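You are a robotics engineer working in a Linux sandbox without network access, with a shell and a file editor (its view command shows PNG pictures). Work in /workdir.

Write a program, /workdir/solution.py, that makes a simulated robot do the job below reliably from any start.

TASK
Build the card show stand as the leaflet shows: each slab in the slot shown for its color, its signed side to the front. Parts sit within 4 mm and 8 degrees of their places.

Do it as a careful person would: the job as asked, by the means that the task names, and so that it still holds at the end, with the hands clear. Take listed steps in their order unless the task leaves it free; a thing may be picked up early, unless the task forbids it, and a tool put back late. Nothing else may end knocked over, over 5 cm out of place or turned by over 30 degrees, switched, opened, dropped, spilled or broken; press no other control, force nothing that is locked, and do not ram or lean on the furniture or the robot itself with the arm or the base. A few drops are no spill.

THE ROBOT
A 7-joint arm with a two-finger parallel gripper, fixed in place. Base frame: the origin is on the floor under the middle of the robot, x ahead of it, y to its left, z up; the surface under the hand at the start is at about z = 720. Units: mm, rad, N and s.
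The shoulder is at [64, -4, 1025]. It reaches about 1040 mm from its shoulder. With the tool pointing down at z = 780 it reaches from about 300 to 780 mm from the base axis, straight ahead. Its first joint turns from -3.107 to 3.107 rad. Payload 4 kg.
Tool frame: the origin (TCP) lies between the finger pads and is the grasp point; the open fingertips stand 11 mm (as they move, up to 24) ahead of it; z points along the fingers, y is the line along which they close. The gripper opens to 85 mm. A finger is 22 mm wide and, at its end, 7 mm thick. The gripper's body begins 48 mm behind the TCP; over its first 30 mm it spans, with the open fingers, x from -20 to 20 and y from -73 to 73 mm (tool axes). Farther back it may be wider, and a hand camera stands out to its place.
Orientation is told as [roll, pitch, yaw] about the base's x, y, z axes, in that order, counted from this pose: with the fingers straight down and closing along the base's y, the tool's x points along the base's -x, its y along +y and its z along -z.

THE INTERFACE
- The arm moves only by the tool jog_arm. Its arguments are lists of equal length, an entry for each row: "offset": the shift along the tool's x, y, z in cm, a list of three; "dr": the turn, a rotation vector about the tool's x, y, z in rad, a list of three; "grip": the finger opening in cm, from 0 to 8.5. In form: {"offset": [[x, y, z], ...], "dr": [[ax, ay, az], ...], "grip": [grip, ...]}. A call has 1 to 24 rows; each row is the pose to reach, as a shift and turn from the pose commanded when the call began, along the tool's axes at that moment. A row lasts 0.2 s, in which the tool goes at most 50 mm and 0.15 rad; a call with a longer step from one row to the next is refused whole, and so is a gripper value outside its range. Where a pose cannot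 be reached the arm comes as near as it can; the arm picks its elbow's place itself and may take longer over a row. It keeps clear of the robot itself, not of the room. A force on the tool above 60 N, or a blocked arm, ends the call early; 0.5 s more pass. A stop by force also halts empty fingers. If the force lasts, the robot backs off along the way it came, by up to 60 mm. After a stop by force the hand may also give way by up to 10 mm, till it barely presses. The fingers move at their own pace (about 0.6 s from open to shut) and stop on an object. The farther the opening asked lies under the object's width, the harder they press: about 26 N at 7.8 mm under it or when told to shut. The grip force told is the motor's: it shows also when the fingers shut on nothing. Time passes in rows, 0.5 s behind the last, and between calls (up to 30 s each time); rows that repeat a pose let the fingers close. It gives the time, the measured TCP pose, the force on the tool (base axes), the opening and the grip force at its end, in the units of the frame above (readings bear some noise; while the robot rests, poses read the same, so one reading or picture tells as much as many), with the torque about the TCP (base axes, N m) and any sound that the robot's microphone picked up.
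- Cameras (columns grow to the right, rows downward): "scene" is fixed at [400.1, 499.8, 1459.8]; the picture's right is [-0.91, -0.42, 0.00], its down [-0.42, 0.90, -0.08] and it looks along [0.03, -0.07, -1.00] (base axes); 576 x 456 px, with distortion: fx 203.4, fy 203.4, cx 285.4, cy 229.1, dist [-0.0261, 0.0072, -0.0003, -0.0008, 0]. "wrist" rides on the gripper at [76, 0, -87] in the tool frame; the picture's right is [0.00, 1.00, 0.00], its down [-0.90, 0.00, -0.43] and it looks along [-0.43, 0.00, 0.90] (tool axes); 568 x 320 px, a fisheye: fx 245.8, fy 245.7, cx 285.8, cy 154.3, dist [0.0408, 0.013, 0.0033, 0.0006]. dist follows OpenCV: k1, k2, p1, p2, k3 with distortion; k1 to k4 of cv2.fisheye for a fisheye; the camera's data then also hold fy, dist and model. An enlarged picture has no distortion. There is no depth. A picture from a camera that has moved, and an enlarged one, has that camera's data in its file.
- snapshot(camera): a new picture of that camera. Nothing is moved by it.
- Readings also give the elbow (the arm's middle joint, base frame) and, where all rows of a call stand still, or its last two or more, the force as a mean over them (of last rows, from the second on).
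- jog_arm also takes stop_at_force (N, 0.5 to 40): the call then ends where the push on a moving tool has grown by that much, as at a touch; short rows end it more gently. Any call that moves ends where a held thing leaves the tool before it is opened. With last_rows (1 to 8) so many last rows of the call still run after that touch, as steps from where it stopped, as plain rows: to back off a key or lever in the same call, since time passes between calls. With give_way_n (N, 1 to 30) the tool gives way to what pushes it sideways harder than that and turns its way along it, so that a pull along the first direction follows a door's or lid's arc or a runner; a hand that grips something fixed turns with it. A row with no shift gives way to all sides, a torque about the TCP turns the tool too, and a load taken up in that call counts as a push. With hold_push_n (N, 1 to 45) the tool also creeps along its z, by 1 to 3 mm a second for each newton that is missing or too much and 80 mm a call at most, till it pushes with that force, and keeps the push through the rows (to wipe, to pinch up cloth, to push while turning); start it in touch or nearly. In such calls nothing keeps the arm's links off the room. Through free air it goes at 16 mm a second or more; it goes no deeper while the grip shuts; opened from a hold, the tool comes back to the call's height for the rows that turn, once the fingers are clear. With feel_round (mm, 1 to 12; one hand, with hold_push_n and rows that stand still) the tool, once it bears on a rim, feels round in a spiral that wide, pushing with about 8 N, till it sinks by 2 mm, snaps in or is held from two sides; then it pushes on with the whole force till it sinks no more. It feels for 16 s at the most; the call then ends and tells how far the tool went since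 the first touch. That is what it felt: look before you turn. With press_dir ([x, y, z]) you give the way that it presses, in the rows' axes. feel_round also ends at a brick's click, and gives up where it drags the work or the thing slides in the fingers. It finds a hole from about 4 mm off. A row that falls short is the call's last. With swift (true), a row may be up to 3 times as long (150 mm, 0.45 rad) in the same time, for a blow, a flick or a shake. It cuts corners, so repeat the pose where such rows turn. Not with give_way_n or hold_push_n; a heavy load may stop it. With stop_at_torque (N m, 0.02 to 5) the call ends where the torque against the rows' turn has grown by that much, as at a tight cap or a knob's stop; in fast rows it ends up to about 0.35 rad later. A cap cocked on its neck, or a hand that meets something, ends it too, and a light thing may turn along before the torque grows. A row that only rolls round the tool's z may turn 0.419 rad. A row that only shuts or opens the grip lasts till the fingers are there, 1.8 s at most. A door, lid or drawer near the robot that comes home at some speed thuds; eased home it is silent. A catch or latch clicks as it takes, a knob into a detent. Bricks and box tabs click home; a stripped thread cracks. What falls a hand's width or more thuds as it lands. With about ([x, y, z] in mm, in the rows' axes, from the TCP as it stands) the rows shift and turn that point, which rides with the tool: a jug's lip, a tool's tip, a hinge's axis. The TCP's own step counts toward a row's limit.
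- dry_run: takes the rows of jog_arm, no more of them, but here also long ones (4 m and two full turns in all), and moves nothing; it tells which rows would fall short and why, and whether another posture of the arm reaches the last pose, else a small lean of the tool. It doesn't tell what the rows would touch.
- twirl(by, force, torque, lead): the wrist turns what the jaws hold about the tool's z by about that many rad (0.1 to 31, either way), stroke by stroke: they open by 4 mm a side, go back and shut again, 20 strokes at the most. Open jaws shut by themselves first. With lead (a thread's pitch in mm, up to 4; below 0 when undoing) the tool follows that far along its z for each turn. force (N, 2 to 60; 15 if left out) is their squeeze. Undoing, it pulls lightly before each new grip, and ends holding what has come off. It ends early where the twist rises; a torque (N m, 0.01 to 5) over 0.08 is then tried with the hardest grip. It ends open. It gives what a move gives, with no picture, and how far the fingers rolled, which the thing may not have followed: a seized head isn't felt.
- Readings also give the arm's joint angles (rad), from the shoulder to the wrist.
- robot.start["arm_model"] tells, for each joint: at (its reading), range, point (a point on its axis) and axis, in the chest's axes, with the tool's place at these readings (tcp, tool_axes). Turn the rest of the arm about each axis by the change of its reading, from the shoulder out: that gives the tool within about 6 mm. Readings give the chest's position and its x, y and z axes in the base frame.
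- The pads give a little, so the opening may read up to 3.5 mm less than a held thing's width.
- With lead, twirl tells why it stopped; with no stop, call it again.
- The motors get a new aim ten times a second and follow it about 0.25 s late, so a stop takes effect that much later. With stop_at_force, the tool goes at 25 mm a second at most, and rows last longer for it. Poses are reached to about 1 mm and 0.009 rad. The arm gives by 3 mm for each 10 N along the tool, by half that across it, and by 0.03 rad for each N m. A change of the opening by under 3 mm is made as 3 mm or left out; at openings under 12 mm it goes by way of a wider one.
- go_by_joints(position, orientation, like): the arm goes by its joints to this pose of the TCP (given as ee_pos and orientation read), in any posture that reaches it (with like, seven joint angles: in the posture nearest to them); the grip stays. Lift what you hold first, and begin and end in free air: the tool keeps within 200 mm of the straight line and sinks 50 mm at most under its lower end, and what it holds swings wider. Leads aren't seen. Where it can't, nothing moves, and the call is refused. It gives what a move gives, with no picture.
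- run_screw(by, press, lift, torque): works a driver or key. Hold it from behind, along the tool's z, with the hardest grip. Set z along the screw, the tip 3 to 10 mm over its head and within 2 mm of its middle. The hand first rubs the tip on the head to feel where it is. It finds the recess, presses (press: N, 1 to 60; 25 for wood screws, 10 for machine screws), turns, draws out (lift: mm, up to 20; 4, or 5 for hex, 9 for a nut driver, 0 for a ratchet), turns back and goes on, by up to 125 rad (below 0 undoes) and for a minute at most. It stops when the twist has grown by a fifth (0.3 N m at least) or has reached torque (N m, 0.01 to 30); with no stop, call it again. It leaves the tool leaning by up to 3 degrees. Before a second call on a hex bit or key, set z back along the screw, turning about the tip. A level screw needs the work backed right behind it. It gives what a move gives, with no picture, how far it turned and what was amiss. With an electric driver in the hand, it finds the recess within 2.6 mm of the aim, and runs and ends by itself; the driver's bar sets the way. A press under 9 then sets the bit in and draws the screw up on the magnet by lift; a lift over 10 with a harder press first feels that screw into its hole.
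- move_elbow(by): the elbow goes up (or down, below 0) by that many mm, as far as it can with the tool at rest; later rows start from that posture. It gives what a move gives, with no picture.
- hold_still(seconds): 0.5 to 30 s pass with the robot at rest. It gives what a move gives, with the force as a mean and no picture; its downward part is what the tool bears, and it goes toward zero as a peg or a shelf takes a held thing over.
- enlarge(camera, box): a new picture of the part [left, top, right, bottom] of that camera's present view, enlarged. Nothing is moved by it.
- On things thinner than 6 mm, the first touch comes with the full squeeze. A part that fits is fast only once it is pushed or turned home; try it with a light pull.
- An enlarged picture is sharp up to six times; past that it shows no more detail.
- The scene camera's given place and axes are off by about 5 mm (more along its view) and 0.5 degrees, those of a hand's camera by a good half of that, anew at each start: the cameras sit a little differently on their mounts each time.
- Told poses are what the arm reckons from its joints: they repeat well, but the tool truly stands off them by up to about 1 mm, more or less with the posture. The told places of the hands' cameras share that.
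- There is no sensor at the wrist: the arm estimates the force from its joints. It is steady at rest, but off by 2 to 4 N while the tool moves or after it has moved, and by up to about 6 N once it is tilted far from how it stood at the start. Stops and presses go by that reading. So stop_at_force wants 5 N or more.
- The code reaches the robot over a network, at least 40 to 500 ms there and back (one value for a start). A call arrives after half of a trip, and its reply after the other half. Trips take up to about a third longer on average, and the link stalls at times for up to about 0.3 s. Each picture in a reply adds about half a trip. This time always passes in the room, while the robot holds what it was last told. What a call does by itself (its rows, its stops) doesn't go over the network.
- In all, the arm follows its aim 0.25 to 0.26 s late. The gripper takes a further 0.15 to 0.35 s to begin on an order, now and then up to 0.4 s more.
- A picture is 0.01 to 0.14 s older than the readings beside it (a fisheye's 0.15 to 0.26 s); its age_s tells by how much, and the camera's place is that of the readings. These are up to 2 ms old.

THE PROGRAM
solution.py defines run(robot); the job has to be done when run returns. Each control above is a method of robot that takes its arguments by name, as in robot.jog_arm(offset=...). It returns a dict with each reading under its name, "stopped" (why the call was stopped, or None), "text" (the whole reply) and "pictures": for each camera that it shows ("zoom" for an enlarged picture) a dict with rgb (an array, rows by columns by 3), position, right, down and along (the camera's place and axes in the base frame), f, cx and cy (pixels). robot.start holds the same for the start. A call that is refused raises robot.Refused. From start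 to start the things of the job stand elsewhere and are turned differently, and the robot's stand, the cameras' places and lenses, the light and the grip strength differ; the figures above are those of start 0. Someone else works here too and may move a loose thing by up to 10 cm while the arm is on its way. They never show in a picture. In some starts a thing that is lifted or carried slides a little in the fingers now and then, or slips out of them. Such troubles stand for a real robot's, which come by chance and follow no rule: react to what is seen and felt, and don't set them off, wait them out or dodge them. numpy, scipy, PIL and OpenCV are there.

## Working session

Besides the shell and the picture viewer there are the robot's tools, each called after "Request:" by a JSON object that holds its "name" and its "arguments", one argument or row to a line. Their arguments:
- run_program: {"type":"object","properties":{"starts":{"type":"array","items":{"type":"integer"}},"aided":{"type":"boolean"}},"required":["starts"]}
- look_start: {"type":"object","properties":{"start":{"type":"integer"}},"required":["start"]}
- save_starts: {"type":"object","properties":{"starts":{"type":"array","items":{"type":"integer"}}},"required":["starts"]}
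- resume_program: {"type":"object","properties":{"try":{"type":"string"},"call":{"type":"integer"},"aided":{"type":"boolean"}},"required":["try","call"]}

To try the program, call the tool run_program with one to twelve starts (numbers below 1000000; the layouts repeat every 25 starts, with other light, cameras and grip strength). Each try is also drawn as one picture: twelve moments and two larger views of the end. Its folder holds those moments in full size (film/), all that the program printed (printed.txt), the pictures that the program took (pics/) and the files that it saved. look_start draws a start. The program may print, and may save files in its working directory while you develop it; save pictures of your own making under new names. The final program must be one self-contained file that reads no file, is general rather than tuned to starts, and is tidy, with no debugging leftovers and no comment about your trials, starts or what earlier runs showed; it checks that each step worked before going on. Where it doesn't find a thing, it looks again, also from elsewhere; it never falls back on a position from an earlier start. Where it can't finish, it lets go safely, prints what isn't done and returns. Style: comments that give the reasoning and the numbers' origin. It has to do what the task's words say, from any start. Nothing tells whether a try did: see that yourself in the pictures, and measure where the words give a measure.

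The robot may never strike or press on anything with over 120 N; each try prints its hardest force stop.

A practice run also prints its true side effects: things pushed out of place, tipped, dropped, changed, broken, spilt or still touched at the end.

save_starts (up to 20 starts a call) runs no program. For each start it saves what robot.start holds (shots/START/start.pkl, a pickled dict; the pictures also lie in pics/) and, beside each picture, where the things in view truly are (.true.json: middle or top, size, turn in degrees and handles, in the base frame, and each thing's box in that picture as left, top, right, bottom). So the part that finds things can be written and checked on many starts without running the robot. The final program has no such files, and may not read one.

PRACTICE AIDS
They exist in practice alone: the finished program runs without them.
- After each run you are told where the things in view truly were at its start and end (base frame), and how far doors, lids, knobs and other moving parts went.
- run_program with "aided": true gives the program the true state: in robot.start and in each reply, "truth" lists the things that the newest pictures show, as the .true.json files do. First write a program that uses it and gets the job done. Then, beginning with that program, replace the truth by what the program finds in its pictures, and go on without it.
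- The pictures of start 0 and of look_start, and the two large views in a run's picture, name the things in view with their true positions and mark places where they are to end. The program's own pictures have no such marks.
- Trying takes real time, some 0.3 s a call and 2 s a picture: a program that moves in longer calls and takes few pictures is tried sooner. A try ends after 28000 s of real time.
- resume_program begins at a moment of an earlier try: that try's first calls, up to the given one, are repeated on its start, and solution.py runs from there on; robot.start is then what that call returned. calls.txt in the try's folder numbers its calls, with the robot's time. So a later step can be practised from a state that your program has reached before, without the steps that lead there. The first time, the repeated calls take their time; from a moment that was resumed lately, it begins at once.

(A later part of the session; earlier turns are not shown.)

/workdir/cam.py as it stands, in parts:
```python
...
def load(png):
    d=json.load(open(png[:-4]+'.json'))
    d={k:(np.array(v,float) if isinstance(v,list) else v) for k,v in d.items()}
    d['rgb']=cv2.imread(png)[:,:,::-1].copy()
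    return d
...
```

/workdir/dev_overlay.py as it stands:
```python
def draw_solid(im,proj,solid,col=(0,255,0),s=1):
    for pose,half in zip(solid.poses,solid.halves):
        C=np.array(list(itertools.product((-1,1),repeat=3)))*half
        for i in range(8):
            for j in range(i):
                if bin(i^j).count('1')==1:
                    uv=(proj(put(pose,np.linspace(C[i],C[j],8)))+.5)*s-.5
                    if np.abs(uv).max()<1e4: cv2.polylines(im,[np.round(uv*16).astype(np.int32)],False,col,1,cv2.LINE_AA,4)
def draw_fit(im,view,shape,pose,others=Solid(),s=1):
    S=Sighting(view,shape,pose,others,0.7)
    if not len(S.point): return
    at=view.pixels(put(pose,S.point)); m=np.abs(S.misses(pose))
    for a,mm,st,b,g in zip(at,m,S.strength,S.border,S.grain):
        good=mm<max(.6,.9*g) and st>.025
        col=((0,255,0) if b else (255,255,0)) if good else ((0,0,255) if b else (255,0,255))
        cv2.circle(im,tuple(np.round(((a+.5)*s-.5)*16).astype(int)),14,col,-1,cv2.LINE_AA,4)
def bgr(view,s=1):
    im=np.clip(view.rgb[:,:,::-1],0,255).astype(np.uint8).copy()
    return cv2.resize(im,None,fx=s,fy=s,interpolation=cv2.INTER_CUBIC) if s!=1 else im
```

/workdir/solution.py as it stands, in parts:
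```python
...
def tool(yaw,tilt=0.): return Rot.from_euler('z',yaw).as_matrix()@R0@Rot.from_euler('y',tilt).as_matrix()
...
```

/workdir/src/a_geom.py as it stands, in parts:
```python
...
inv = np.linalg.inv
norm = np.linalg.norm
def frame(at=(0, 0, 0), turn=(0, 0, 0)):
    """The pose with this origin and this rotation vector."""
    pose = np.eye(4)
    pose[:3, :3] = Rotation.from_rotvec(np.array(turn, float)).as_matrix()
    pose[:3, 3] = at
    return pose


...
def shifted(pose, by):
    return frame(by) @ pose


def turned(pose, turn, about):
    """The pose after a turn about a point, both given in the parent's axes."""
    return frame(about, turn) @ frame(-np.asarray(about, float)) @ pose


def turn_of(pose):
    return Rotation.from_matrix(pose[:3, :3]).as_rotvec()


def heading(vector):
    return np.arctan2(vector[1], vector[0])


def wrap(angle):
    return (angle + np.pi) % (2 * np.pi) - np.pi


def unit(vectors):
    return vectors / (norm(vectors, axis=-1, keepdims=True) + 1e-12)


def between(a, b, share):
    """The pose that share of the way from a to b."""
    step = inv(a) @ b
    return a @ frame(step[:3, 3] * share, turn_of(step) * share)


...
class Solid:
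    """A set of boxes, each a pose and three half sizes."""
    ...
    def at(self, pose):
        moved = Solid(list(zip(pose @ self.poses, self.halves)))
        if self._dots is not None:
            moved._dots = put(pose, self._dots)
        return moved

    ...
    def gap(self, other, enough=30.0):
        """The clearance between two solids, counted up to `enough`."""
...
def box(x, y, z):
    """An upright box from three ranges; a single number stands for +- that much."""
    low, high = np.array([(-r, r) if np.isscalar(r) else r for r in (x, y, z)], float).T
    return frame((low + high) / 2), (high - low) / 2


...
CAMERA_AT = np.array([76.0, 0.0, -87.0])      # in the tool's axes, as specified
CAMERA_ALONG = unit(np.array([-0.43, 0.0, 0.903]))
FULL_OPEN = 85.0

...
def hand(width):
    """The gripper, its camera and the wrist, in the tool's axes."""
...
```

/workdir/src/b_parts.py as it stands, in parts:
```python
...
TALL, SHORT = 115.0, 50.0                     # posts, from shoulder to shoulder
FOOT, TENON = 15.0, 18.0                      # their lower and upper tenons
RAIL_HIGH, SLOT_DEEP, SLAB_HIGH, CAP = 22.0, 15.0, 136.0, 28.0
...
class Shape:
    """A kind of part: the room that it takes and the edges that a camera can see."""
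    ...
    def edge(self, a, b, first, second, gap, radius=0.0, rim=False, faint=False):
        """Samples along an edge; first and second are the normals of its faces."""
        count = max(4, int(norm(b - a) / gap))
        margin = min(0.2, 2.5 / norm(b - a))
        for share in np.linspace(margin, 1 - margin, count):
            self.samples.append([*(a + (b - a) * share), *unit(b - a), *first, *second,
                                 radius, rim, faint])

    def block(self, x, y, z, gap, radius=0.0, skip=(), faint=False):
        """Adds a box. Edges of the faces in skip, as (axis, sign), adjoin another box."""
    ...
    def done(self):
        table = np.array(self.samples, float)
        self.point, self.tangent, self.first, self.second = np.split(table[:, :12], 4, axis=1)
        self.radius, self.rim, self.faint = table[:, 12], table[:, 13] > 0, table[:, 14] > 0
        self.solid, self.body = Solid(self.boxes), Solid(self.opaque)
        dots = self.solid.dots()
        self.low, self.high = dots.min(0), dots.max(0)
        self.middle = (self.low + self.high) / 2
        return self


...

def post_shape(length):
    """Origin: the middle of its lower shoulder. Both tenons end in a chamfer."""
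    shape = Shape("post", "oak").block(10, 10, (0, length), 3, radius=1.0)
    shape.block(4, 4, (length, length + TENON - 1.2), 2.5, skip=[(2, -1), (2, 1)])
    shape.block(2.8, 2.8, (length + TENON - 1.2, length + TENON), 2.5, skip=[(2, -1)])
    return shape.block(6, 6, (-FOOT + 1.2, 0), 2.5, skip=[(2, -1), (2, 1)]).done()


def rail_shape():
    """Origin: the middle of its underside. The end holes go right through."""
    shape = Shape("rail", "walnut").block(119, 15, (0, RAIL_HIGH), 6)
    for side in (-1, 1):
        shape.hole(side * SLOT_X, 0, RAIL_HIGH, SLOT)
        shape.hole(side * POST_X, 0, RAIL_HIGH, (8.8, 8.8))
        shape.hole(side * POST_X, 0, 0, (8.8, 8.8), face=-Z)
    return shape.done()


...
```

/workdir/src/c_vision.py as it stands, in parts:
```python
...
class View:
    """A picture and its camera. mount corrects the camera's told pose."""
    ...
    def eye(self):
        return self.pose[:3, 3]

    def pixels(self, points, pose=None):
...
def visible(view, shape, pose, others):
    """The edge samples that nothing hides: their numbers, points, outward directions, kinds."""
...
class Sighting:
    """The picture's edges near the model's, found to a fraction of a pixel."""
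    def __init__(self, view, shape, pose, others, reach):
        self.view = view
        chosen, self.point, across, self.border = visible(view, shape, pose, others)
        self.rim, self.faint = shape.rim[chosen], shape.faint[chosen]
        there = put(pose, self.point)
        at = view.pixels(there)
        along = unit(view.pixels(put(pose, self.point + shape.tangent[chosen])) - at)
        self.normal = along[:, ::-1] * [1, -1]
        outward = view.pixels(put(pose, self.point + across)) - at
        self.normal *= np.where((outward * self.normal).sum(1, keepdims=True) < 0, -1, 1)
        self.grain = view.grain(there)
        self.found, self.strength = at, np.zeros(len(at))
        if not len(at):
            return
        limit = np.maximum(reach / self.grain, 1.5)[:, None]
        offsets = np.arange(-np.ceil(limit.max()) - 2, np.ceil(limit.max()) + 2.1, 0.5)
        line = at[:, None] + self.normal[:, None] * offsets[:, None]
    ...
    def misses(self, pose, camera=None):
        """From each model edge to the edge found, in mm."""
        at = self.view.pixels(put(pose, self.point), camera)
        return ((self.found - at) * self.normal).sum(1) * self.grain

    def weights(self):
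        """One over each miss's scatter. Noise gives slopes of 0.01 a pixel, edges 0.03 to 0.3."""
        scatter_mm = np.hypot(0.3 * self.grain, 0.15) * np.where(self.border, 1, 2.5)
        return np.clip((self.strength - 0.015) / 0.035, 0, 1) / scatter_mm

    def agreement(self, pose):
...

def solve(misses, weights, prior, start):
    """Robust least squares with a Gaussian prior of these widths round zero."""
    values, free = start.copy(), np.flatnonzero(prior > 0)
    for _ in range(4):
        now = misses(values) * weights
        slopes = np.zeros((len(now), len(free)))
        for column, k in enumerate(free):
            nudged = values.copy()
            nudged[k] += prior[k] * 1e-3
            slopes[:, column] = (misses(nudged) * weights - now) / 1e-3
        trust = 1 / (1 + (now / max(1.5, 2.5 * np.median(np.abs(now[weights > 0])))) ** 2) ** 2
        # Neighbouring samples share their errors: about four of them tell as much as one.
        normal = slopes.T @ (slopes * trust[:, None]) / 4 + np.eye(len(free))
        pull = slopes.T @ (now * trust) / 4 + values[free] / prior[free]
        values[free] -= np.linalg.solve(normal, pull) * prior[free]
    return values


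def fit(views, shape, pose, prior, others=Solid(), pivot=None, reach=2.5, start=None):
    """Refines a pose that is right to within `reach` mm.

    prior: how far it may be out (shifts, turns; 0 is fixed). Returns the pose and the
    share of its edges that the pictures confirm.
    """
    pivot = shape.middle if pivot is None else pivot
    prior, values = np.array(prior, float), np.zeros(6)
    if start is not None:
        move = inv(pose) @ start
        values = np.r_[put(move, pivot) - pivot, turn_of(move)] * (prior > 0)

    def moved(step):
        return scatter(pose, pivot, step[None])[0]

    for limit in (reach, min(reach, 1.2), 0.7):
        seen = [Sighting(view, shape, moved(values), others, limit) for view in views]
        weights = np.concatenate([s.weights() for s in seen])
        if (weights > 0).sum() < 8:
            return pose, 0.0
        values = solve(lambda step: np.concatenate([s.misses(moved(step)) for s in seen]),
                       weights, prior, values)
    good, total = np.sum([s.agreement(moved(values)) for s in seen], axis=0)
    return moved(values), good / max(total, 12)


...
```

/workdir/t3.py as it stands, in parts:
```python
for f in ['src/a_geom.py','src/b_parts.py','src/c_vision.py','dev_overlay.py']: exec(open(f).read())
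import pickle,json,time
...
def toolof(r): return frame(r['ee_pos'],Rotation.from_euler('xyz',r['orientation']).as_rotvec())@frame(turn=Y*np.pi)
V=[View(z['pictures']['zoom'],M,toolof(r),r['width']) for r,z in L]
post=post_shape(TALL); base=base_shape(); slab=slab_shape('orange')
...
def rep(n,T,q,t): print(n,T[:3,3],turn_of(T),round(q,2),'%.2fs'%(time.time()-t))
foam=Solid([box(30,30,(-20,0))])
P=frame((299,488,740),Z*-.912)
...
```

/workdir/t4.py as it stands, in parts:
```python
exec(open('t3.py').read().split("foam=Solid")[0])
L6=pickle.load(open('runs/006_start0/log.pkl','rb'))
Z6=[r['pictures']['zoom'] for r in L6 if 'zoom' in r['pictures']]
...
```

View /workdir/pics/m.png

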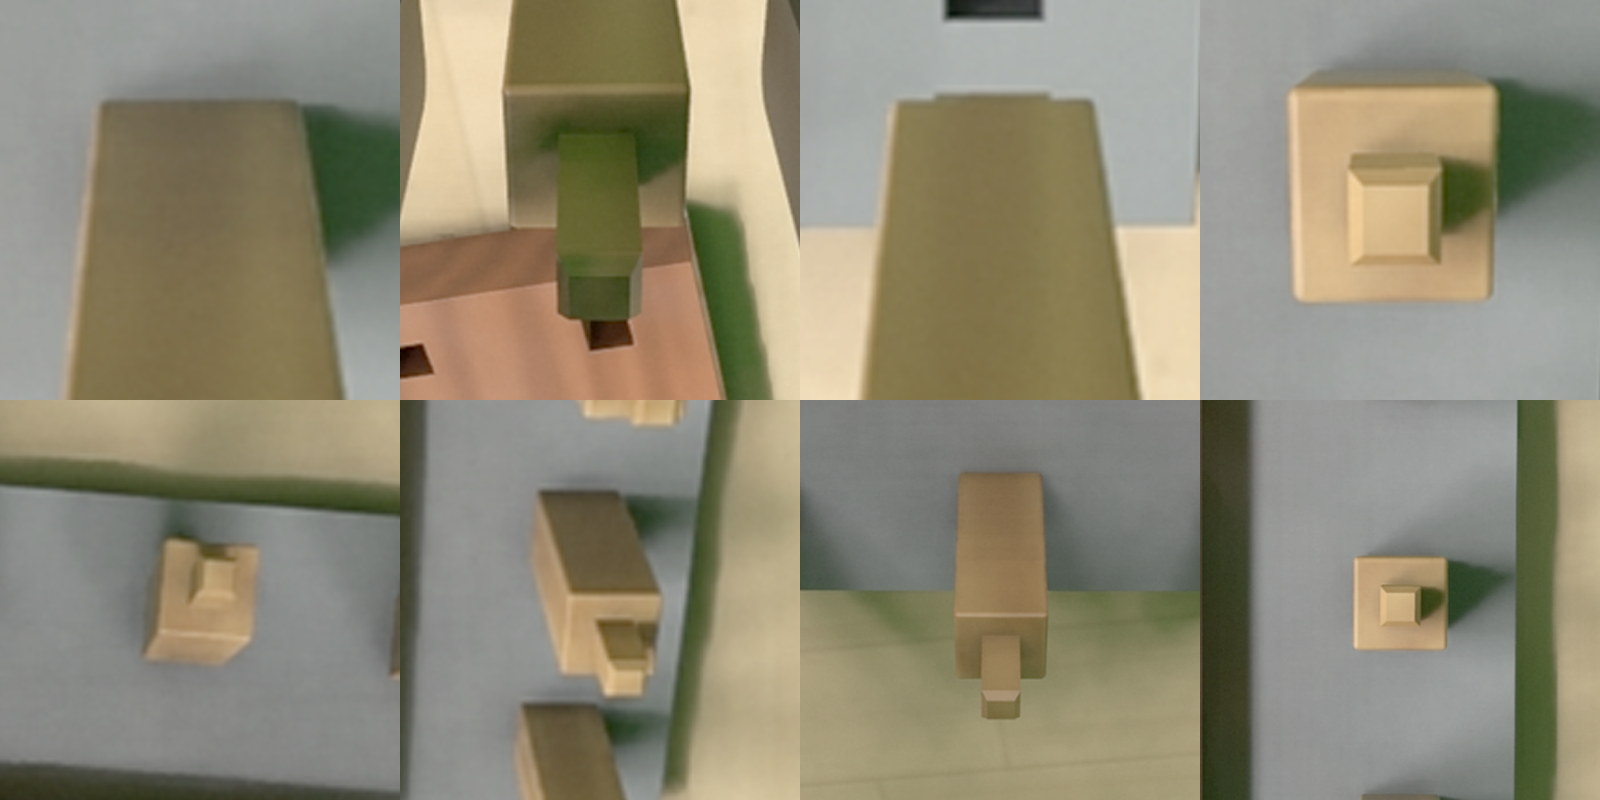

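```bash
cd /workdir; python3 - <<'E'
import re
s=open('src/b_parts.py').read()
s=s.replace("""        for share in np.linspace(margin, 1 - margin, count):
            self.samples.append([*(a + (b - a) * share), *unit(b - a), *first, *second,
                                 radius, rim, faint])""","""        number = len(self.samples)
        for share in np.linspace(margin, 1 - margin, count):
            self.samples.append([*(a + (b - a) * share), *unit(b - a), *first, *second,
                                 radius, rim, faint, number])""")
s=s.replace("""        self.solid, self.body = Solid(self.boxes), Solid(self.opaque)
""","""        self.edge_number = table[:, 15].astype(int)
        self.solid, self.body = Solid(self.boxes), Solid(self.opaque)
""")
open('src/b_parts.py','w').write(s)
s=open('src/c_vision.py').read()
s=s.replace("""        self.rim, self.faint = shape.rim[chosen], shape.faint[chosen]
        there""","""        self.rim, self.faint = shape.rim[chosen], shape.faint[chosen]
        # The samples of one edge share its errors: together they count as two or three.
        number = shape.edge_number[chosen]
        count = np.bincount(number)[number]
        self.share = 3 / (count + 4)
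        there""")
s=s.replace("""        scatter_mm = np.hypot(0.3 * self.grain, 0.15) * np.where(self.border, 1, 2.5)
        return np.clip((self.strength - 0.015) / 0.035, 0, 1) / scatter_mm
""","""        scatter_mm = np.hypot(0.3 * self.grain, 0.12) * np.where(self.border, 1, 2.5)
        return np.clip((self.strength - 0.015) / 0.035, 0, 1) / scatter_mm
""")
a=s.index("def solve("); b=s.index("def fit(")
s=s[:a]+'''def solve(misses, seen, prior, start, tolerance):
    """Robust least squares with a Gaussian prior of these widths round zero.

    misses gives the misses of the sightings `seen`; those well over the tolerance (mm)
    are taken for other edges and count less and less.
    """
    weights = np.concatenate([s.weights() for s in seen])
    share = np.concatenate([s.share for s in seen])
    grain = np.concatenate([s.grain for s in seen])
    values, free = start.copy(), np.flatnonzero(prior > 0)
    for ease in (1.0, 0.7, 0.5, 0.4):
        now = misses(values)
        slopes = np.zeros((len(now), len(free)))
        for column, k in enumerate(free):
            nudged = values.copy()
            nudged[k] += prior[k] * 1e-3
            slopes[:, column] = (misses(nudged) - now) / 1e-3
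        trust = share * weights ** 2 / (1 + (now / np.maximum(tolerance * ease, grain)) ** 2) ** 2
        normal = slopes.T @ (slopes * trust[:, None]) + np.eye(len(free))
        pull = slopes.T @ (now * trust) + values[free] / prior[free]
        values[free] -= np.linalg.solve(normal, pull) * prior[free]
    return values


'''+s[b:]
s=s.replace("""    for limit in (reach, min(reach, 1.2), 0.7):
        seen = [Sighting(view, shape, moved(values), others, limit) for view in views]
        weights = np.concatenate([s.weights() for s in seen])
        if (weights > 0).sum() < 8:
            return pose, 0.0
        values = solve(lambda step: np.concatenate([s.misses(moved(step)) for s in seen]),
                       weights, prior, values)""","""    for limit in (reach, min(reach, 1.5), min(reach, 1.0)):
        seen = [Sighting(view, shape, moved(values), others, limit) for view in views]
        if sum((s.weights() > 0).sum() for s in seen) < 8:
            return pose, 0.0
        values = solve(lambda step: np.concatenate([s.misses(moved(step)) for s in seen]),
                       seen, prior, values, limit)""")
open('src/c_vision.py','w').write(s)
E
python3 t3.py
cat > t5.py <<'E'
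exec(open('t3.py').read().split("foam=Solid")[0])
L6=pickle.load(open('runs/006_start0/log.pkl','rb'))
Z6=[r['pictures']['zoom'] for r in L6 if 'zoom' in r['pictures']]
V6=[View(z,M) for z in Z6]
foam=Solid([box(30,30,(-20,0))])
P=frame((299.2,487.5,740),Z*-.912); PS=frame((262.14,535.93,740),Z*-.912)
def resid(v,sh,p,o):
    S=Sighting(v,sh,p,o,1.2); ch=visible(v,sh,p,o)[0]; m=S.misses(p); out=[]
    for n in np.unique(sh.edge_number[ch]):
        k=(sh.edge_number[ch]==n)&(S.strength>.025)
        if k.sum()>2: out.append('%s%s:%.2f'%(np.round(sh.point[sh.edge_number==n].mean(0)).astype(int).tolist(),'b' if S.border[k][0] else 'i',np.median(m[k])))
    print('   ',' '.join(out).replace(', ',','))
for sh,p0,vs in ((post,P,[V[0],V[1],V6[9],V6[10]]),(post_shape(SHORT),PS,[V[1],V6[9],V6[10]])):
    for v in vs:
        p,q=fit([v],sh,p0,[2,2,.2,.001,.001,.02],foam.at(p0),pivot=np.zeros(3)); print(p[:3,3],q); resid(v,sh,p,foam.at(p0))
E
python3 t5.py
```

```text
post0 [298.9   488.334 739.808] [ 0.004  0.    -0.914] 0.93 0.09s
post1 [298.779 488.083 739.908] [ 0.004  0.001 -0.911] 1.0 0.09s
post2 [298.772 488.033 739.838] [ 0.004  0.001 -0.914] 1.0 0.08s
held [  0.236  -0.043 110.592] [ 0.002 -3.137  0.002]
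held3 [-0.343 -0.586 -0.163] [-0.002  0.005 -0.   ] 0.99 0.08s
held4 [-0.914 -0.487  0.558] [-0.003  0.003 -0.   ] 0.96 0.07s
base [ 0.262 -0.393 -0.048] [0. 0. 0.] 1.0 0.08s
[102.233  58.023  19.875]
held5 [ 0.191 -0.024  0.448] [-0.001 -0.004  0.001] 0.95 0.03s
slab7 [522.532  38.541 726.15 ] [-0.002 -0.005 -0.983] 1.0 0.02s
slab8 [523.187  38.064 725.718] [-0.002 -0.009 -0.979] 1.0 0.03s
slab9 [523.246  37.908 725.714] [-0.003 -0.009 -0.977] 1.0 0.02s
held[10] [ 0.031  0.196 -0.337] [ 0.002 -0.003  0.001] 1.0 0.02s
held[11] [ 0.482 -0.465 -0.643] [-0.006 -0.006  0.003] 1.0 0.02s
held[11, 12] [ 0.557 -0.495 -0.634] [-0.006 -0.006  0.002] 1.0 0.04s
base [-0.022  0.119  0.078] [ 0.001 -0.    -0.   ] 1.0 0.05s
[-42.33  -57.335   2.391]
held[13] [ 1.296  0.788 -0.541] [ 0.004 -0.01   0.002] 1.0 0.02s
[298.63  488.123 740.015] 0.9147286821705426
    [0,-10,115]b:0.00 [0,10,115]b:-0.04 [-10,0,0]b:0.13 [-10,0,115]i:0.29 [10,0,115]b:0.05 [-10,-10,58]b:-0.48 [-10,10,58]b:-0.12 [-4,-4,123]b:0.04 [-4,4,123]b:0.01 [0,-3,133]b:1.16 [0,3,133]b:0.53 [-3,0,133]i:-0.02 [3,0,133]b:0.04 [-3,-3,132]b:1.20 [-3,3,132]b:1.10
[298.575 487.921 740.065] 0.9922480620155039
    [0,-10,115]b:-0.02 [0,10,115]b:-0.06 [-10,0,0]b:0.09 [-10,0,115]i:-0.52 [10,0,115]b:-0.00 [-10,-10,58]b:-0.43 [-10,10,58]b:-0.08 [-4,-4,123]b:0.02 [-4,4,123]b:-0.01 [0,-3,133]b:0.03 [0,3,133]b:-0.01 [-3,0,133]i:0.01 [3,0,133]b:0.05 [-3,-3,132]b:0.10 [-3,3,132]b:0.27
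[299.075 488.455 740.124] 0.9775280898876404
    [0,-10,0]b:0.06 [0,-10,115]i:0.41 [-10,0,0]b:-0.01 [-10,0,115]i:0.05 [-10,-10,58]i:0.10 [-10,10,58]b:0.00 [10,-10,58]b:0.01 [-4,-4,123]i:-0.00
[299.062 488.452 739.967] 1.0
    [-10,0,0]b:0.03 [-10,0,115]i:0.13 [-10,-10,58]b:-0.35 [-10,10,58]b:-0.04
[261.813 535.398 740.011] 0.8977272727272727
    [0,-10,50]b:-0.02 [0,10,50]b:0.03 [-10,0,0]b:0.21 [-10,0,50]i:-0.05 [10,0,50]b:-0.04 [-10,-10,25]b:-0.04 [-10,10,25]b:0.20 [-4,-4,58]b:-0.02 [-4,4,58]b:0.04 [0,-3,68]b:0.02 [0,3,68]b:0.03 [-3,0,68]i:-0.02 [3,0,68]b:0.08 [-3,-3,67]b:0.23 [-3,3,67]b:0.00
[262.235 536.093 740.079] 0.9883720930232558
    [0,-10,0]b:0.17 [0,-10,50]i:-0.44 [0,10,50]b:0.09 [-10,0,50]b:0.05 [10,0,50]b:-0.02 [-10,-10,25]b:-0.17 [10,-10,25]b:-0.09 [-4,-4,58]b:0.04 [4,-4,58]b:0.05 [0,-3,68]i:0.03 [0,3,68]b:0.06 [-3,0,68]b:1.14 [3,0,68]b:0.03 [-3,-3,67]b:0.35 [3,-3,67]b:0.39
[262.177 535.891 739.979] 1.0
    [0,-10,50]b:-0.03 [0,10,50]b:-0.03 [-10,0,50]b:-0.34 [10,0,50]b:-0.17 [-4,-4,58]b:-0.09 [-4,4,58]b:0.44 [0,-3,68]b:0.05 [0,3,68]b:0.02 [-3,0,68]i:-0.01 [3,0,68]b:0.07 [-3,-3,67]b:0.40 [-3,3,67]b:-0.11
```

```bash
cd /workdir; python3 - <<'E'
s=open('src/b_parts.py').read()
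a=s.index("def post_shape"); b=s.index("def rail_shape")
s=s[:a]+'''def post_shape(length):
    """Origin: the middle of its lower shoulder. A tenon's outline ends at its chamfer."""
    shape = Shape("post", "oak").block(10, 10, (0, length), 3, radius=1.0)
    shape.block(4, 4, (length, length + TENON - CHAMFER), 2.5, skip=[(2, -1)])
    return shape.block(6, 6, (CHAMFER - FOOT, 0), 2.5, skip=[(2, 1)]).done()


'''+s[b:]
s=s.replace("FOOT, TENON = 15.0, 18.0                      # their lower and upper tenons","FOOT, TENON, CHAMFER = 15.0, 18.0, 1.2        # their lower and upper tenons")
open('src/b_parts.py','w').write(s)
E
cat > t6.py <<'E'
exec(open('t5.py').read().split("for sh,p0,vs")[0])
S=frame((522.7,38.8,726),Z*-.979)
for v in [V[7],V[8],V[9],V6[11],V6[12]]:
    p,q=fit([v],slab,S,[2,2,.05,.0005,.0005,.02],pivot=np.zeros(3)); print(p[:3,3],q); resid(v,slab,p,Solid())
def crop(v,pt,half,out=400,solids=()):
    uv=v.pixels(pt); r=half/v.grain(pt); s=out/(2*r)
    A=np.array([[s,0,out/2-s*uv[0]],[0,s,out/2-s*uv[1]]])
    im=cv2.warpAffine(np.clip((v.rgb[:,:,::-1]/255)**.8*255,0,255).astype(np.uint8),A,(out,out),flags=cv2.INTER_CUBIC)
    for so in solids: draw_solid(im,lambda p:v.pixels(p)@A[:,:2].T+A[:,2],so)
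    return im
p,q=fit([V[8]],slab,S,[2,2,.05,.0005,.0005,.02],pivot=np.zeros(3))
ims=[crop(V[8],put(p,[-40,0,122]),10),crop(V[8],put(p,[-40,0,122]),10,solids=[slab.solid.at(p)]),crop(V[8],put(p,[40,0,136]),10,solids=[slab.solid.at(p)]),
 crop(V[8],put(p,[0,65,120]),55)]
cv2.imwrite('pics/m.png',np.hstack(ims))
E
python3 t6.py
```

```text
[522.265  38.766 725.996] 1.0
    [0,-3,136]b:0.14 [0,3,136]b:-0.07 [-40,0,108]b:0.14 [-40,0,136]i:0.59 [40,0,136]b:-0.06 [-40,-3,122]b:-0.06 [-40,3,122]b:0.05 [-40,0,0]b:-0.42 [-40,-3,54]b:0.09 [-40,3,54]b:0.30
[522.344  38.887 726.003] 1.0
    [0,-3,136]b:0.09 [0,3,136]b:0.00 [-40,0,108]b:-0.03 [-40,0,136]i:0.15 [40,0,136]b:0.01 [-40,-3,122]b:0.02 [-40,3,122]b:0.07 [-40,-3,54]b:0.18 [-40,3,54]b:0.32
[522.362  38.8   726.003] 1.0
    [0,-3,136]b:0.15 [0,3,136]b:-0.07 [-40,0,108]b:-0.03 [-40,0,136]i:0.20 [40,0,136]b:0.03 [-40,-3,122]b:-0.04 [-40,3,122]b:0.08 [-40,-3,54]b:0.20 [-40,3,54]b:0.24
[522.403  39.041 725.997] 0.9743589743589743
    [0,-3,136]b:-0.14 [0,3,108]b:-0.12 [0,3,136]i:-0.49 [-40,0,108]b:-0.13 [-40,0,136]i:0.26 [40,0,136]b:-0.08 [-40,-3,122]b:-0.07 [-40,3,122]i:0.48 [40,3,122]b:-0.08 [0,3,0]b:0.21 [-40,0,0]b:0.17 [-40,-3,54]b:0.03 [-40,3,54]i:-0.15 [40,3,54]b:0.14
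[522.032  39.062 725.992] 0.8205128205128205
    [0,-3,136]b:-0.06 [0,3,108]b:0.12 [0,3,136]i:-0.22 [-40,0,136]b:-0.20 [40,0,108]b:-0.09 [40,0,136]i:-0.03 [-40,3,122]b:-0.19 [40,-3,122]b:-0.48 [40,3,122]i:0.15 [-40,3,54]b:-0.47 [40,-3,54]b:0.29 [40,3,54]i:-1.15
```

View /workdir/pics/m.png

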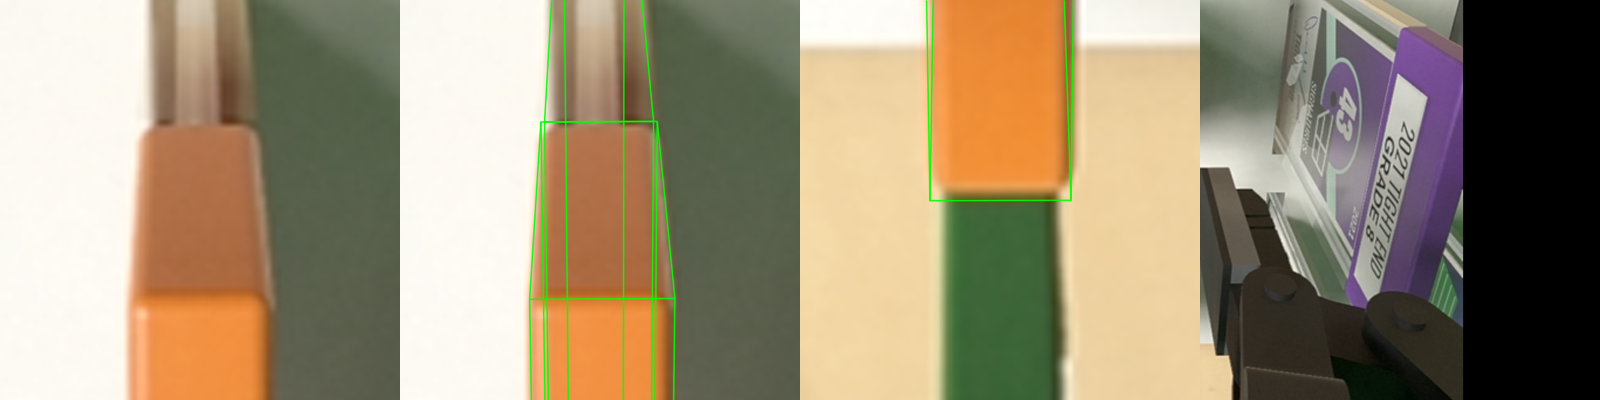

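```bash
cd /workdir; cat > src/d_motion.py <<'E'


# ----------------------------------------------------------------------------
# What the arm can reach, and paths
# ----------------------------------------------------------------------------
SHOULDER = np.array([60.0, 0.0, 1025.0])      # these four follow from the arm's model
UPPER_ARM, FOREARM, WRIST = 421.0, 314.0, 309.0
REACH = 720.0                                 # of the wrist, with the elbow still a little bent
DOWN = frame(turn=Y * np.pi)                  # the tool at orientation [0, 0, 0]


class Trouble(Exception):
    """A step has not worked out. The part is then looked for and tried anew."""


def tool_at(at, yaw=0.0, tilt=0.0):
    """The tool pointing down with its camera opposite the heading `yaw`.

    The tilt is about the closing line; above 0 the camera looks more steeply down.
    """
    return frame(at, Z * yaw) @ DOWN @ frame(turn=Y * tilt)


def posture(tool):
    """With the elbow up: shoulder to wrist in mm, and the last two joints' angles."""
    way = put(tool, -Z * WRIST) - SHOULDER
    far = norm(way)
    lift = np.arccos(np.clip((UPPER_ARM ** 2 + far ** 2 - FOREARM ** 2) / (2 * UPPER_ARM * far), -1, 1))
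    up = unit(Z - unit(way) * unit(way)[2])
    forearm = unit(way - UPPER_ARM * (np.cos(lift) * unit(way) + np.sin(lift) * up))
    hinge = np.cross(forearm, tool[:3, 2]) @ tool[:3, :3]
    return far, np.arccos(forearm @ tool[:3, 2]), wrap(heading(hinge) + np.pi / 2)


def reachable(tool):
    """The wrist's joints end at 2.04 and 3.05 rad."""
    far, bend, roll = posture(tool)
    return 310 < far <= REACH + 0.5 and bend < 1.97 and abs(roll) < 3.02


def within_reach(tool, tip):
    """The pose, leaned toward the robot about the tip (tool axes) as far as reach demands."""
    about = put(tool, tip)
    axis = unit(np.cross(about - SHOULDER, put(tool, -Z * WRIST) - SHOULDER))
    low, high = 0.0, 1.0
    if posture(tool)[0] <= REACH:
        return tool
    for _ in range(10):
        lean = (low + high) / 2
        far = norm(put(turned(tool, axis * lean, about), -Z * WRIST) - SHOULDER)
        low, high = (lean, high) if far > REACH else (low, lean)
    return turned(tool, axis * high, about)


def column(tool, tip, rise):
    """The way up from a pose, on which the tip rises straight; as a function of 0 to 1."""
    return lambda share: within_reach(shifted(tool, Z * rise * share), tip)


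def swing(a, b, tip):
    """The way from a to b on an arc round the robot, as a function of 0 to 1.

    The hand turns that way round on which the last joint does not meet its stop.
    """
    def numbers(tool):
        lean = np.cross(-Z, tool[:3, 2])
        lean = unit(lean) * np.arctan2(norm(lean), -tool[2, 2])
        x, y, z = put(tool, tip) - SHOULDER
        yaw = heading(-(frame(turn=-lean) @ tool)[:3, 0])
        return np.array([np.hypot(x, y), np.arctan2(y, x), z, yaw, *lean])

    first, change = numbers(a), numbers(b) - numbers(a)
    expected = posture(b)[2] - posture(a)[2] + change[1]
    change[3] = expected + wrap(change[3] - expected)

    def way(share):
        radius, bearing, z, yaw, *lean = first + change * share
        at = SHOULDER + [radius * np.cos(bearing), radius * np.sin(bearing), z]
        return within_reach(frame(at, lean) @ tool_at((0, 0, 0), yaw) @ frame(-tip), tip)
    return way


def line(a, b):
    return lambda share: between(a, b, share)


def stride(a, b, shift, turn):
    """The step from a to b as a multiple of the allowed shift or turn."""
    step = inv(a) @ b
    return max(norm(step[:3, 3]) / shift, norm(turn_of(step)) / turn)


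def samples(way, shift=10.0, turn=0.06, eased=False):
    """Poses along a way, no farther apart than this. Eased, they start and end slowly."""
    count = max(1, int(np.ceil(stride(way(0), way(1), shift, turn))))
    while True:
        shares = np.linspace(0, 1, count + 1)
        if eased:
            speed = np.minimum(1, np.minimum(np.arange(count) + 1, count - np.arange(count)) / 2.5)
            shares = np.r_[0, np.cumsum(speed)] / speed.sum()
        poses = [way(share) for share in shares]
        worst = max(stride(p, q, shift, turn) for p, q in zip(poses, poses[1:]))
        if worst <= 1:
            return poses
        if count > 400:
            raise Trouble("no smooth path")
        count = int(count * min(worst, 2)) + 1


def clearance(poses, moving, room, enough):
    """The least gap between the room and the moving solid (tool axes) at these poses."""
    return min(moving.at(pose).gap(room, enough) for pose in poses)


def route(start, goal, moving, tip, room):
    """Up, across and down, at the lowest height that passes everything by 25 mm."""
    heights = np.array([put(pose, tip)[2] for pose in (start, goal)])
    height = heights.max()
    margin = min(25.0, clearance([start, goal], moving, room, 25.0) - 1)
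    if margin < 12 or norm(start[:2, 3] - goal[:2, 3]) > 30:
        margin = 25.0
    while height < 1300:
        up, down = column(start, tip, height - heights[0]), column(goal, tip, height - heights[1])
        across = swing(up(1), down(1), tip)
        if all(moving.at(pose).gap(room, margin) >= margin for pose in samples(across, 25, 0.15)):
            return [up, across, lambda share: down(1 - share)]
        height += 15
    raise Trouble("no clear path")


# ----------------------------------------------------------------------------
# The arm
# ----------------------------------------------------------------------------
class Arm:
    """Moves the tool. Rows count from the pose last commanded, so that pose is kept here."""

    def __init__(self, robot):
        self.robot = robot
        self.read(robot.start)
        self.aim, self.opening = self.pose, min(self.width, FULL_OPEN)
        self.mount = np.eye(4)
        self.gain = None

    def read(self, reply):
        turn = Rotation.from_euler("xyz", reply["orientation"]).as_rotvec()
        self.pose = frame(reply["ee_pos"], turn) @ DOWN
        self.width, self.force = reply["width"], np.array(reply["force"], float)
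        self.stopped = reply["stopped"]

    def follow(self, poses, rest=2, **options):
        """Runs through the poses and rests at the last. False if the call was cut short."""
        poses = list(poses) + [poses[-1]] * rest
        # At most 20 rows, so that no call turns by more than half a turn.
        for part in np.array_split(np.array(poses), 1 + (len(poses) - 1) // 20):
            steps = inv(self.aim) @ part
            self.read(self.robot.jog_arm(offset=(steps[:, :3, 3] / 10).tolist(),
                                         dr=[turn_of(step).tolist() for step in steps],
                                         grip=[self.opening / 10] * len(steps), **options))
            turning = max(norm(turn_of(step)) for step in steps) > 0.004
            self.aim = part[-1]
            if self.stopped or stride(self.aim, self.pose, 8.0, 0.04) > 1:
                self.aim = self.pose if turning else shifted(self.aim, (self.pose - self.aim)[:3, 3])
                return False
        return True

    def go(self, *ways):
        """Follows the ways through free air, at 200 mm/s at most."""
        poses = [pose for way in ways if stride(way(0), way(1), 0.02, 1e-4) > 1
                 for pose in samples(way, 40.0, 0.14, eased=True)[1:]]
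        if poses and not self.follow(poses):
            raise Trouble(f"a move was cut short ({self.stopped or 'out of reach'})")

    def feel(self, goal, force, step=5.0):
        """Goes slowly in a line. False if it met that much force on the way."""
        return self.follow(samples(line(self.aim, goal), step, 0.03)[1:], rest=1, stop_at_force=force)

    def settle(self, tip, at):
        """Brings the tip (tool axes) onto a point, by shifts alone.

        The wrist's joints stick by up to 0.005 rad, so small turns would not be followed.
        """
        for _ in range(3):
            miss = at - put(self.pose, tip)
            if norm(miss[:2]) < 0.25 and abs(miss[2]) < 0.6:
                break
            self.follow([shifted(self.aim, miss * 0.9)], rest=1)

    def grip(self, opening):
        self.opening = float(np.clip(opening, 0, FULL_OPEN))
        self.follow([self.aim], rest=1)

    def look(self, points=None, box=None):
        """An enlarged picture from the hand camera: of a box, or of these points."""
        if box is None:
            seen = (points - put(self.pose, CAMERA_AT)) @ (self.pose[:3, :3] @ CAMERA_AXES)
            off = np.hypot(seen[:, 0], seen[:, 1])[:, None] + 1e-9
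            pixels = seen[:, :2] / off * np.arctan2(off, seen[:, 2:]) * 250 + [286, 154]
            # Beyond this frame an enlargement is stretched too much to be of use.
            pixels = np.clip(pixels, [110, 8], [460, 312])
            low, high = pixels.min(0) - 8, pixels.max(0) + 8
            size = np.clip((high - low).max(), 90, 318)
            low = np.clip((low + high - size) / 2, 0, np.array([567, 319]) - size)
            box = [*low, *(low + size)]
        picture = self.robot.enlarge(camera="wrist", box=[int(v) for v in box])["pictures"]["zoom"]
        return View(picture, self.mount, self.pose, self.width, self.gain)
E
python3 - <<'E'
s=open('/workdir/src/a_geom.py').read()
s=s.replace("""CAMERA_ALONG = unit(np.array([-0.43, 0.0, 0.903]))
""","""CAMERA_AXES = np.array([[0, 1, 0], [-0.903, 0, -0.43], [-0.43, 0, 0.903]]).T   # right, down, along
""")
open('/workdir/src/a_geom.py','w').write(s)
E
cat > build.py <<'E'
import sys,glob
parts=sorted(glob.glob('/workdir/src/*.py'))
s=''.join(open(p).read() for p in parts)
for extra in sys.argv[1:]: s+='\n\n'+open(extra).read()
open('/workdir/solution.py','w').write(s)
compile(s,'solution.py','exec'); print(len(s.splitlines()),'lines')
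E
cat > dev_log.py <<'E'
import pickle, time as _time
np.set_printoptions(precision=2,suppress=True,linewidth=160)
class Logged:
    """dev: records all calls"""
    def __init__(s,robot):
        s.r=robot; s.start=robot.start; s.Refused=robot.Refused; s.f=open('calls.pkl','wb'); s.n=0; s.truth=robot.start.get('truth'); s.last=robot.start; s.put('start',{},robot.start)
    def put(s,name,kw,rep):
        rep=dict(rep); pics={}
        for k,p in rep.get('pictures',{}).items():
            p=dict(p); p['rgb']=cv2.imencode('.png',p['rgb'])[1].tobytes(); pics[k]=p
        rep['pictures']=pics
        pickle.dump((name,kw,rep),s.f); s.f.flush()
    def __getattr__(s,name):
        def call(**kw):
            rep=getattr(s.r,name)(**kw); s.n+=1; s.put(name,kw,rep)
            if rep.get('truth'): s.truth=rep['truth']
            if 'ee_pos' in rep: s.last=rep
            return rep
        return call
def read_log(path):
    out=[]
    with open(path,'rb') as f:
        while True:
            try: name,kw,rep=pickle.load(f)
            except EOFError: return out
            for p in rep['pictures'].values(): p['rgb']=cv2.imdecode(np.frombuffer(p['rgb'],np.uint8),1)
            out.append((name,kw,rep))
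E
cat > x1.py <<'E'
def station(bearing, radius=640, z=1200, side=1, tilt=0.2):
    t=tool_at((0,0,0),bearing+np.pi+side*np.pi/2,tilt)
    return shifted(t,np.array([radius*np.cos(bearing),radius*np.sin(bearing),z])-put(t,CAMERA_AT))
def run(robot):
    robot=Logged(robot); arm=Arm(robot); tip=np.zeros(3)
    def goto(g):
        arm.go(*route(arm.aim,g,hand(85),tip,Solid())); print(np.array(posture(arm.pose)),robot.last['joint angles'],(inv(arm.aim)@arm.pose)[:3,3],turn_of(inv(arm.aim)@arm.pose)*1000,robot.last['time'])
    sc=robot.start['pictures']['scene']['position']
    p=np.array([420,60,1150.]); d=sc-p
    goto(tool_at(p,np.pi+.3))
    arm.read(robot.move_elbow(by=300)); print(robot.last['joint angles'],robot.last['text'][:200])
    g=tool_at(p,heading(d)+np.pi,1.75); print(posture(g))
    goto(g); robot.snapshot(camera='wrist')
    print('scene cam px',View(robot.snapshot(camera='wrist')['pictures']['wrist']).pixels(np.array(sc)))
    goto(station(np.radians(-15)))
    for b in range(-15,91,15):
        goto(station(np.radians(b))); arm.look(box=[126,0,446,319])
E
python3 build.py dev_log.py x1.py
```

```text
926 lines
```

Request:
{"name": "run_program", "arguments": {
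  "starts": [4]
}}

```text
start 4: the program crashed; ended at 20 s after 8 calls; force stops 0; side effects: none; picture: runs/012_start4/film.png
truly, at the start (base frame, mm): display base middle [515.0, 371.0, 732.0], turned 78.0 degrees; short post middle [347.0, 655.0, 766.0], turned -40.0 degrees; short post middle [301.0, 693.0, 766.0], turned -40.0 degrees; slotted rail middle [239.0, 572.0, 751.0], turned -40.0 degrees; tall post middle [393.0, 616.0, 799.0], turned -40.0 degrees; tall post middle [255.0, 731.0, 799.0], turned -40.0 degrees; slotted rail middle [282.0, 624.0, 751.0], turned -40.0 degrees; autograph slab middle [779.0, 87.0, 794.0], turned -41.0 degrees; autograph slab middle [743.0, 205.0, 794.0], turned 139.0 degrees; autograph slab middle [736.0, 38.0, 794.0], turned 139.0 degrees; autograph slab middle [821.0, 136.0, 794.0], turned -41.0 degrees; autograph slab middle [658.0, 107.0, 794.0], turned -41.0 degrees; autograph slab middle [700.0, 156.0, 794.0], turned -41.0 degrees; foam block middle [282.0, 623.0, 730.0], turned -40.0 degrees
truly, at the end (base frame, mm): display base middle [515.0, 371.0, 732.0], turned 78.0 degrees; short post middle [347.0, 655.0, 766.0], turned -40.0 degrees; short post middle [301.0, 693.0, 766.0], turned -40.0 degrees; slotted rail middle [239.0, 572.0, 751.0], turned -40.0 degrees; tall post middle [393.0, 616.0, 799.0], turned -40.0 degrees; tall post middle [255.0, 731.0, 799.0], turned -40.0 degrees; slotted rail middle [282.0, 624.0, 751.0], turned -40.0 degrees; autograph slab middle [779.0, 87.0, 794.0], turned -41.0 degrees; autograph slab middle [743.0, 205.0, 794.0], turned 139.0 degrees; autograph slab middle [736.0, 38.0, 794.0], turned 139.0 degrees; autograph slab middle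 [821.0, 136.0, 794.0], turned -41.0 degrees; autograph slab middle [658.0, 107.0, 794.0], turned -41.0 degrees; autograph slab middle [700.0, 156.0, 794.0], turned -41.0 degrees
[566.41   1.62   0.14] [0.55, 0.119, 0.461, 1.41, -0.056, 1.623, 0.208] [-0.08  0.6   0.4 ] [ 2.    2.   -3.59] 7.5
[0.552, 0.119, 0.461, 1.41, -0.056, 1.623, 0.208] time: 8.8
ee_pos: [420.1, 59.5, 1149.5]
orientation: [-0.002, 0.002, -2.838]
force: [1.1, -2.7, -0.8]
torque: [0.39, 0.15, 0.03]
width: 85.1
grasp_force: 0.0
joint angles: [0.552, 0.119, 0.461, 1.41, 
(np.float64(515.5441870221658), np.float64(2.222710330375037), np.float64(2.490012980707368))
[515.76   2.22   2.49] [-0.756, 0.846, -0.49, 1.595, -0.939, 1.974, 2.309] [0.23 0.22 0.4 ] [ 0.34 -2.42 -2.19] 15.0
scene cam px [285.65  57.21]
Traceback (most recent call last):
  File "solution.py", line 924, in run
    goto(station(np.radians(-15)))
    ~~~~^^^^^^^^^^^^^^^^^^^^^^^^^^
  File "solution.py", line 916, in goto
    arm.go(*route(arm.aim,g,hand(85),tip,Solid())); print(np.array(posture(arm.pose)),robot.last['joint angles'],(inv(arm.aim)@arm.pose)[:3,3],turn_of(inv(arm.aim)@arm.pose)*1000,robot.last['time'])
    ~~~~~~^^^^^^^^^^^^^^^^^^^^^^^^^^^^^^^^^^^^^^^^
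  File "solution.py", line 844, in go
    raise Trouble(f"a move was cut short ({self.stopped or 'out of reach'})")
<run_path>.Trouble: a move was cut short (out of reach)
```

```bash
cd /workdir; ls runs/012_start4/pics; cat runs/012_start4/calls.txt | cut -c1-200; python3 - <<'E'
import cv2,numpy as np
exec(open('dev_log.py').read())
L=read_log('runs/012_start4/calls.pkl')
for n,kw,r in L[-3:]: print(n,r.get('text','')[:600])
im=cv2.imread(sorted(__import__('glob').glob('runs/012_start4/pics/*wrist.png'))[-1]); cv2.imwrite('pics/m.png',cv2.resize(im,None,fx=1.5,fy=1.5))
E
```

```text
000_scene.json
000_scene.png
000_wrist.json
000_wrist.png
008_wrist.json
008_wrist.png
009_wrist.json
009_wrist.png
1 3.8 s jog_arm
2 7.5 s jog_arm
3 8.8 s move_elbow
4 12.0 s jog_arm
5 15.0 s jog_arm
6 15.5 s snapshot
7 16.2 s snapshot
8 19.9 s jog_arm
snapshot taken
snapshot taken
jog_arm time: 19.9
ee_pos: [550.9, -81.1, 1150.4]
orientation: [-0.225, 0.764, -1.698]
force: [-0.2, -0.9, 2.2]
torque: [0.22, -0.13, 0.21]
width: 85.1
grasp_force: 0.1
joint angles: [-0.756, 0.932, -1.052, 0.602, -0.016, 2.051, 1.435]
elbow: [298.1, -235.7, 1279.9]
out of reach, approached as far as the arm can: row 9 (row 9: joint 6 at its end (1 is at the shoulder); short by 5.0 mm and 0.017 rad)
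joints allow a turn about the tool's z of: [4.538, -1.745]
chest position: [0.0, 0.0, 1024.8]
chest axes: [[1.0, 0.0, 0.0], [0.0, 1.0, 0.0], [0.0, 0.0, 1.0]]
```

View /workdir/pics/m.png

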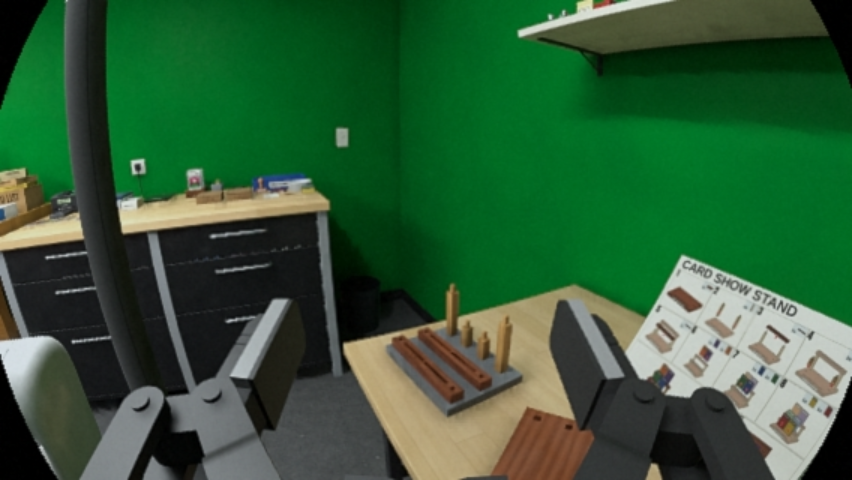

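```bash
cd /workdir; python3 - <<'E'
s=open('x1.py').read()
a=s.index("    sc=robot"); b=s.index("    goto(station(np.radians(-15)))")
s=s[:a]+s[b:]
s=s.replace("; print(np.array(posture(arm.pose)),robot.last['joint angles'],(inv(arm.aim)@arm.pose)[:3,3],turn_of(inv(arm.aim)@arm.pose)*1000,robot.last['time'])","")
s+="    print(np.array(posture(arm.pose)),robot.last['joint angles'],robot.last['time'])\n"
open('x1.py','w').write(s)
E
python3 build.py dev_log.py x1.py
```

```text
920 lines
```

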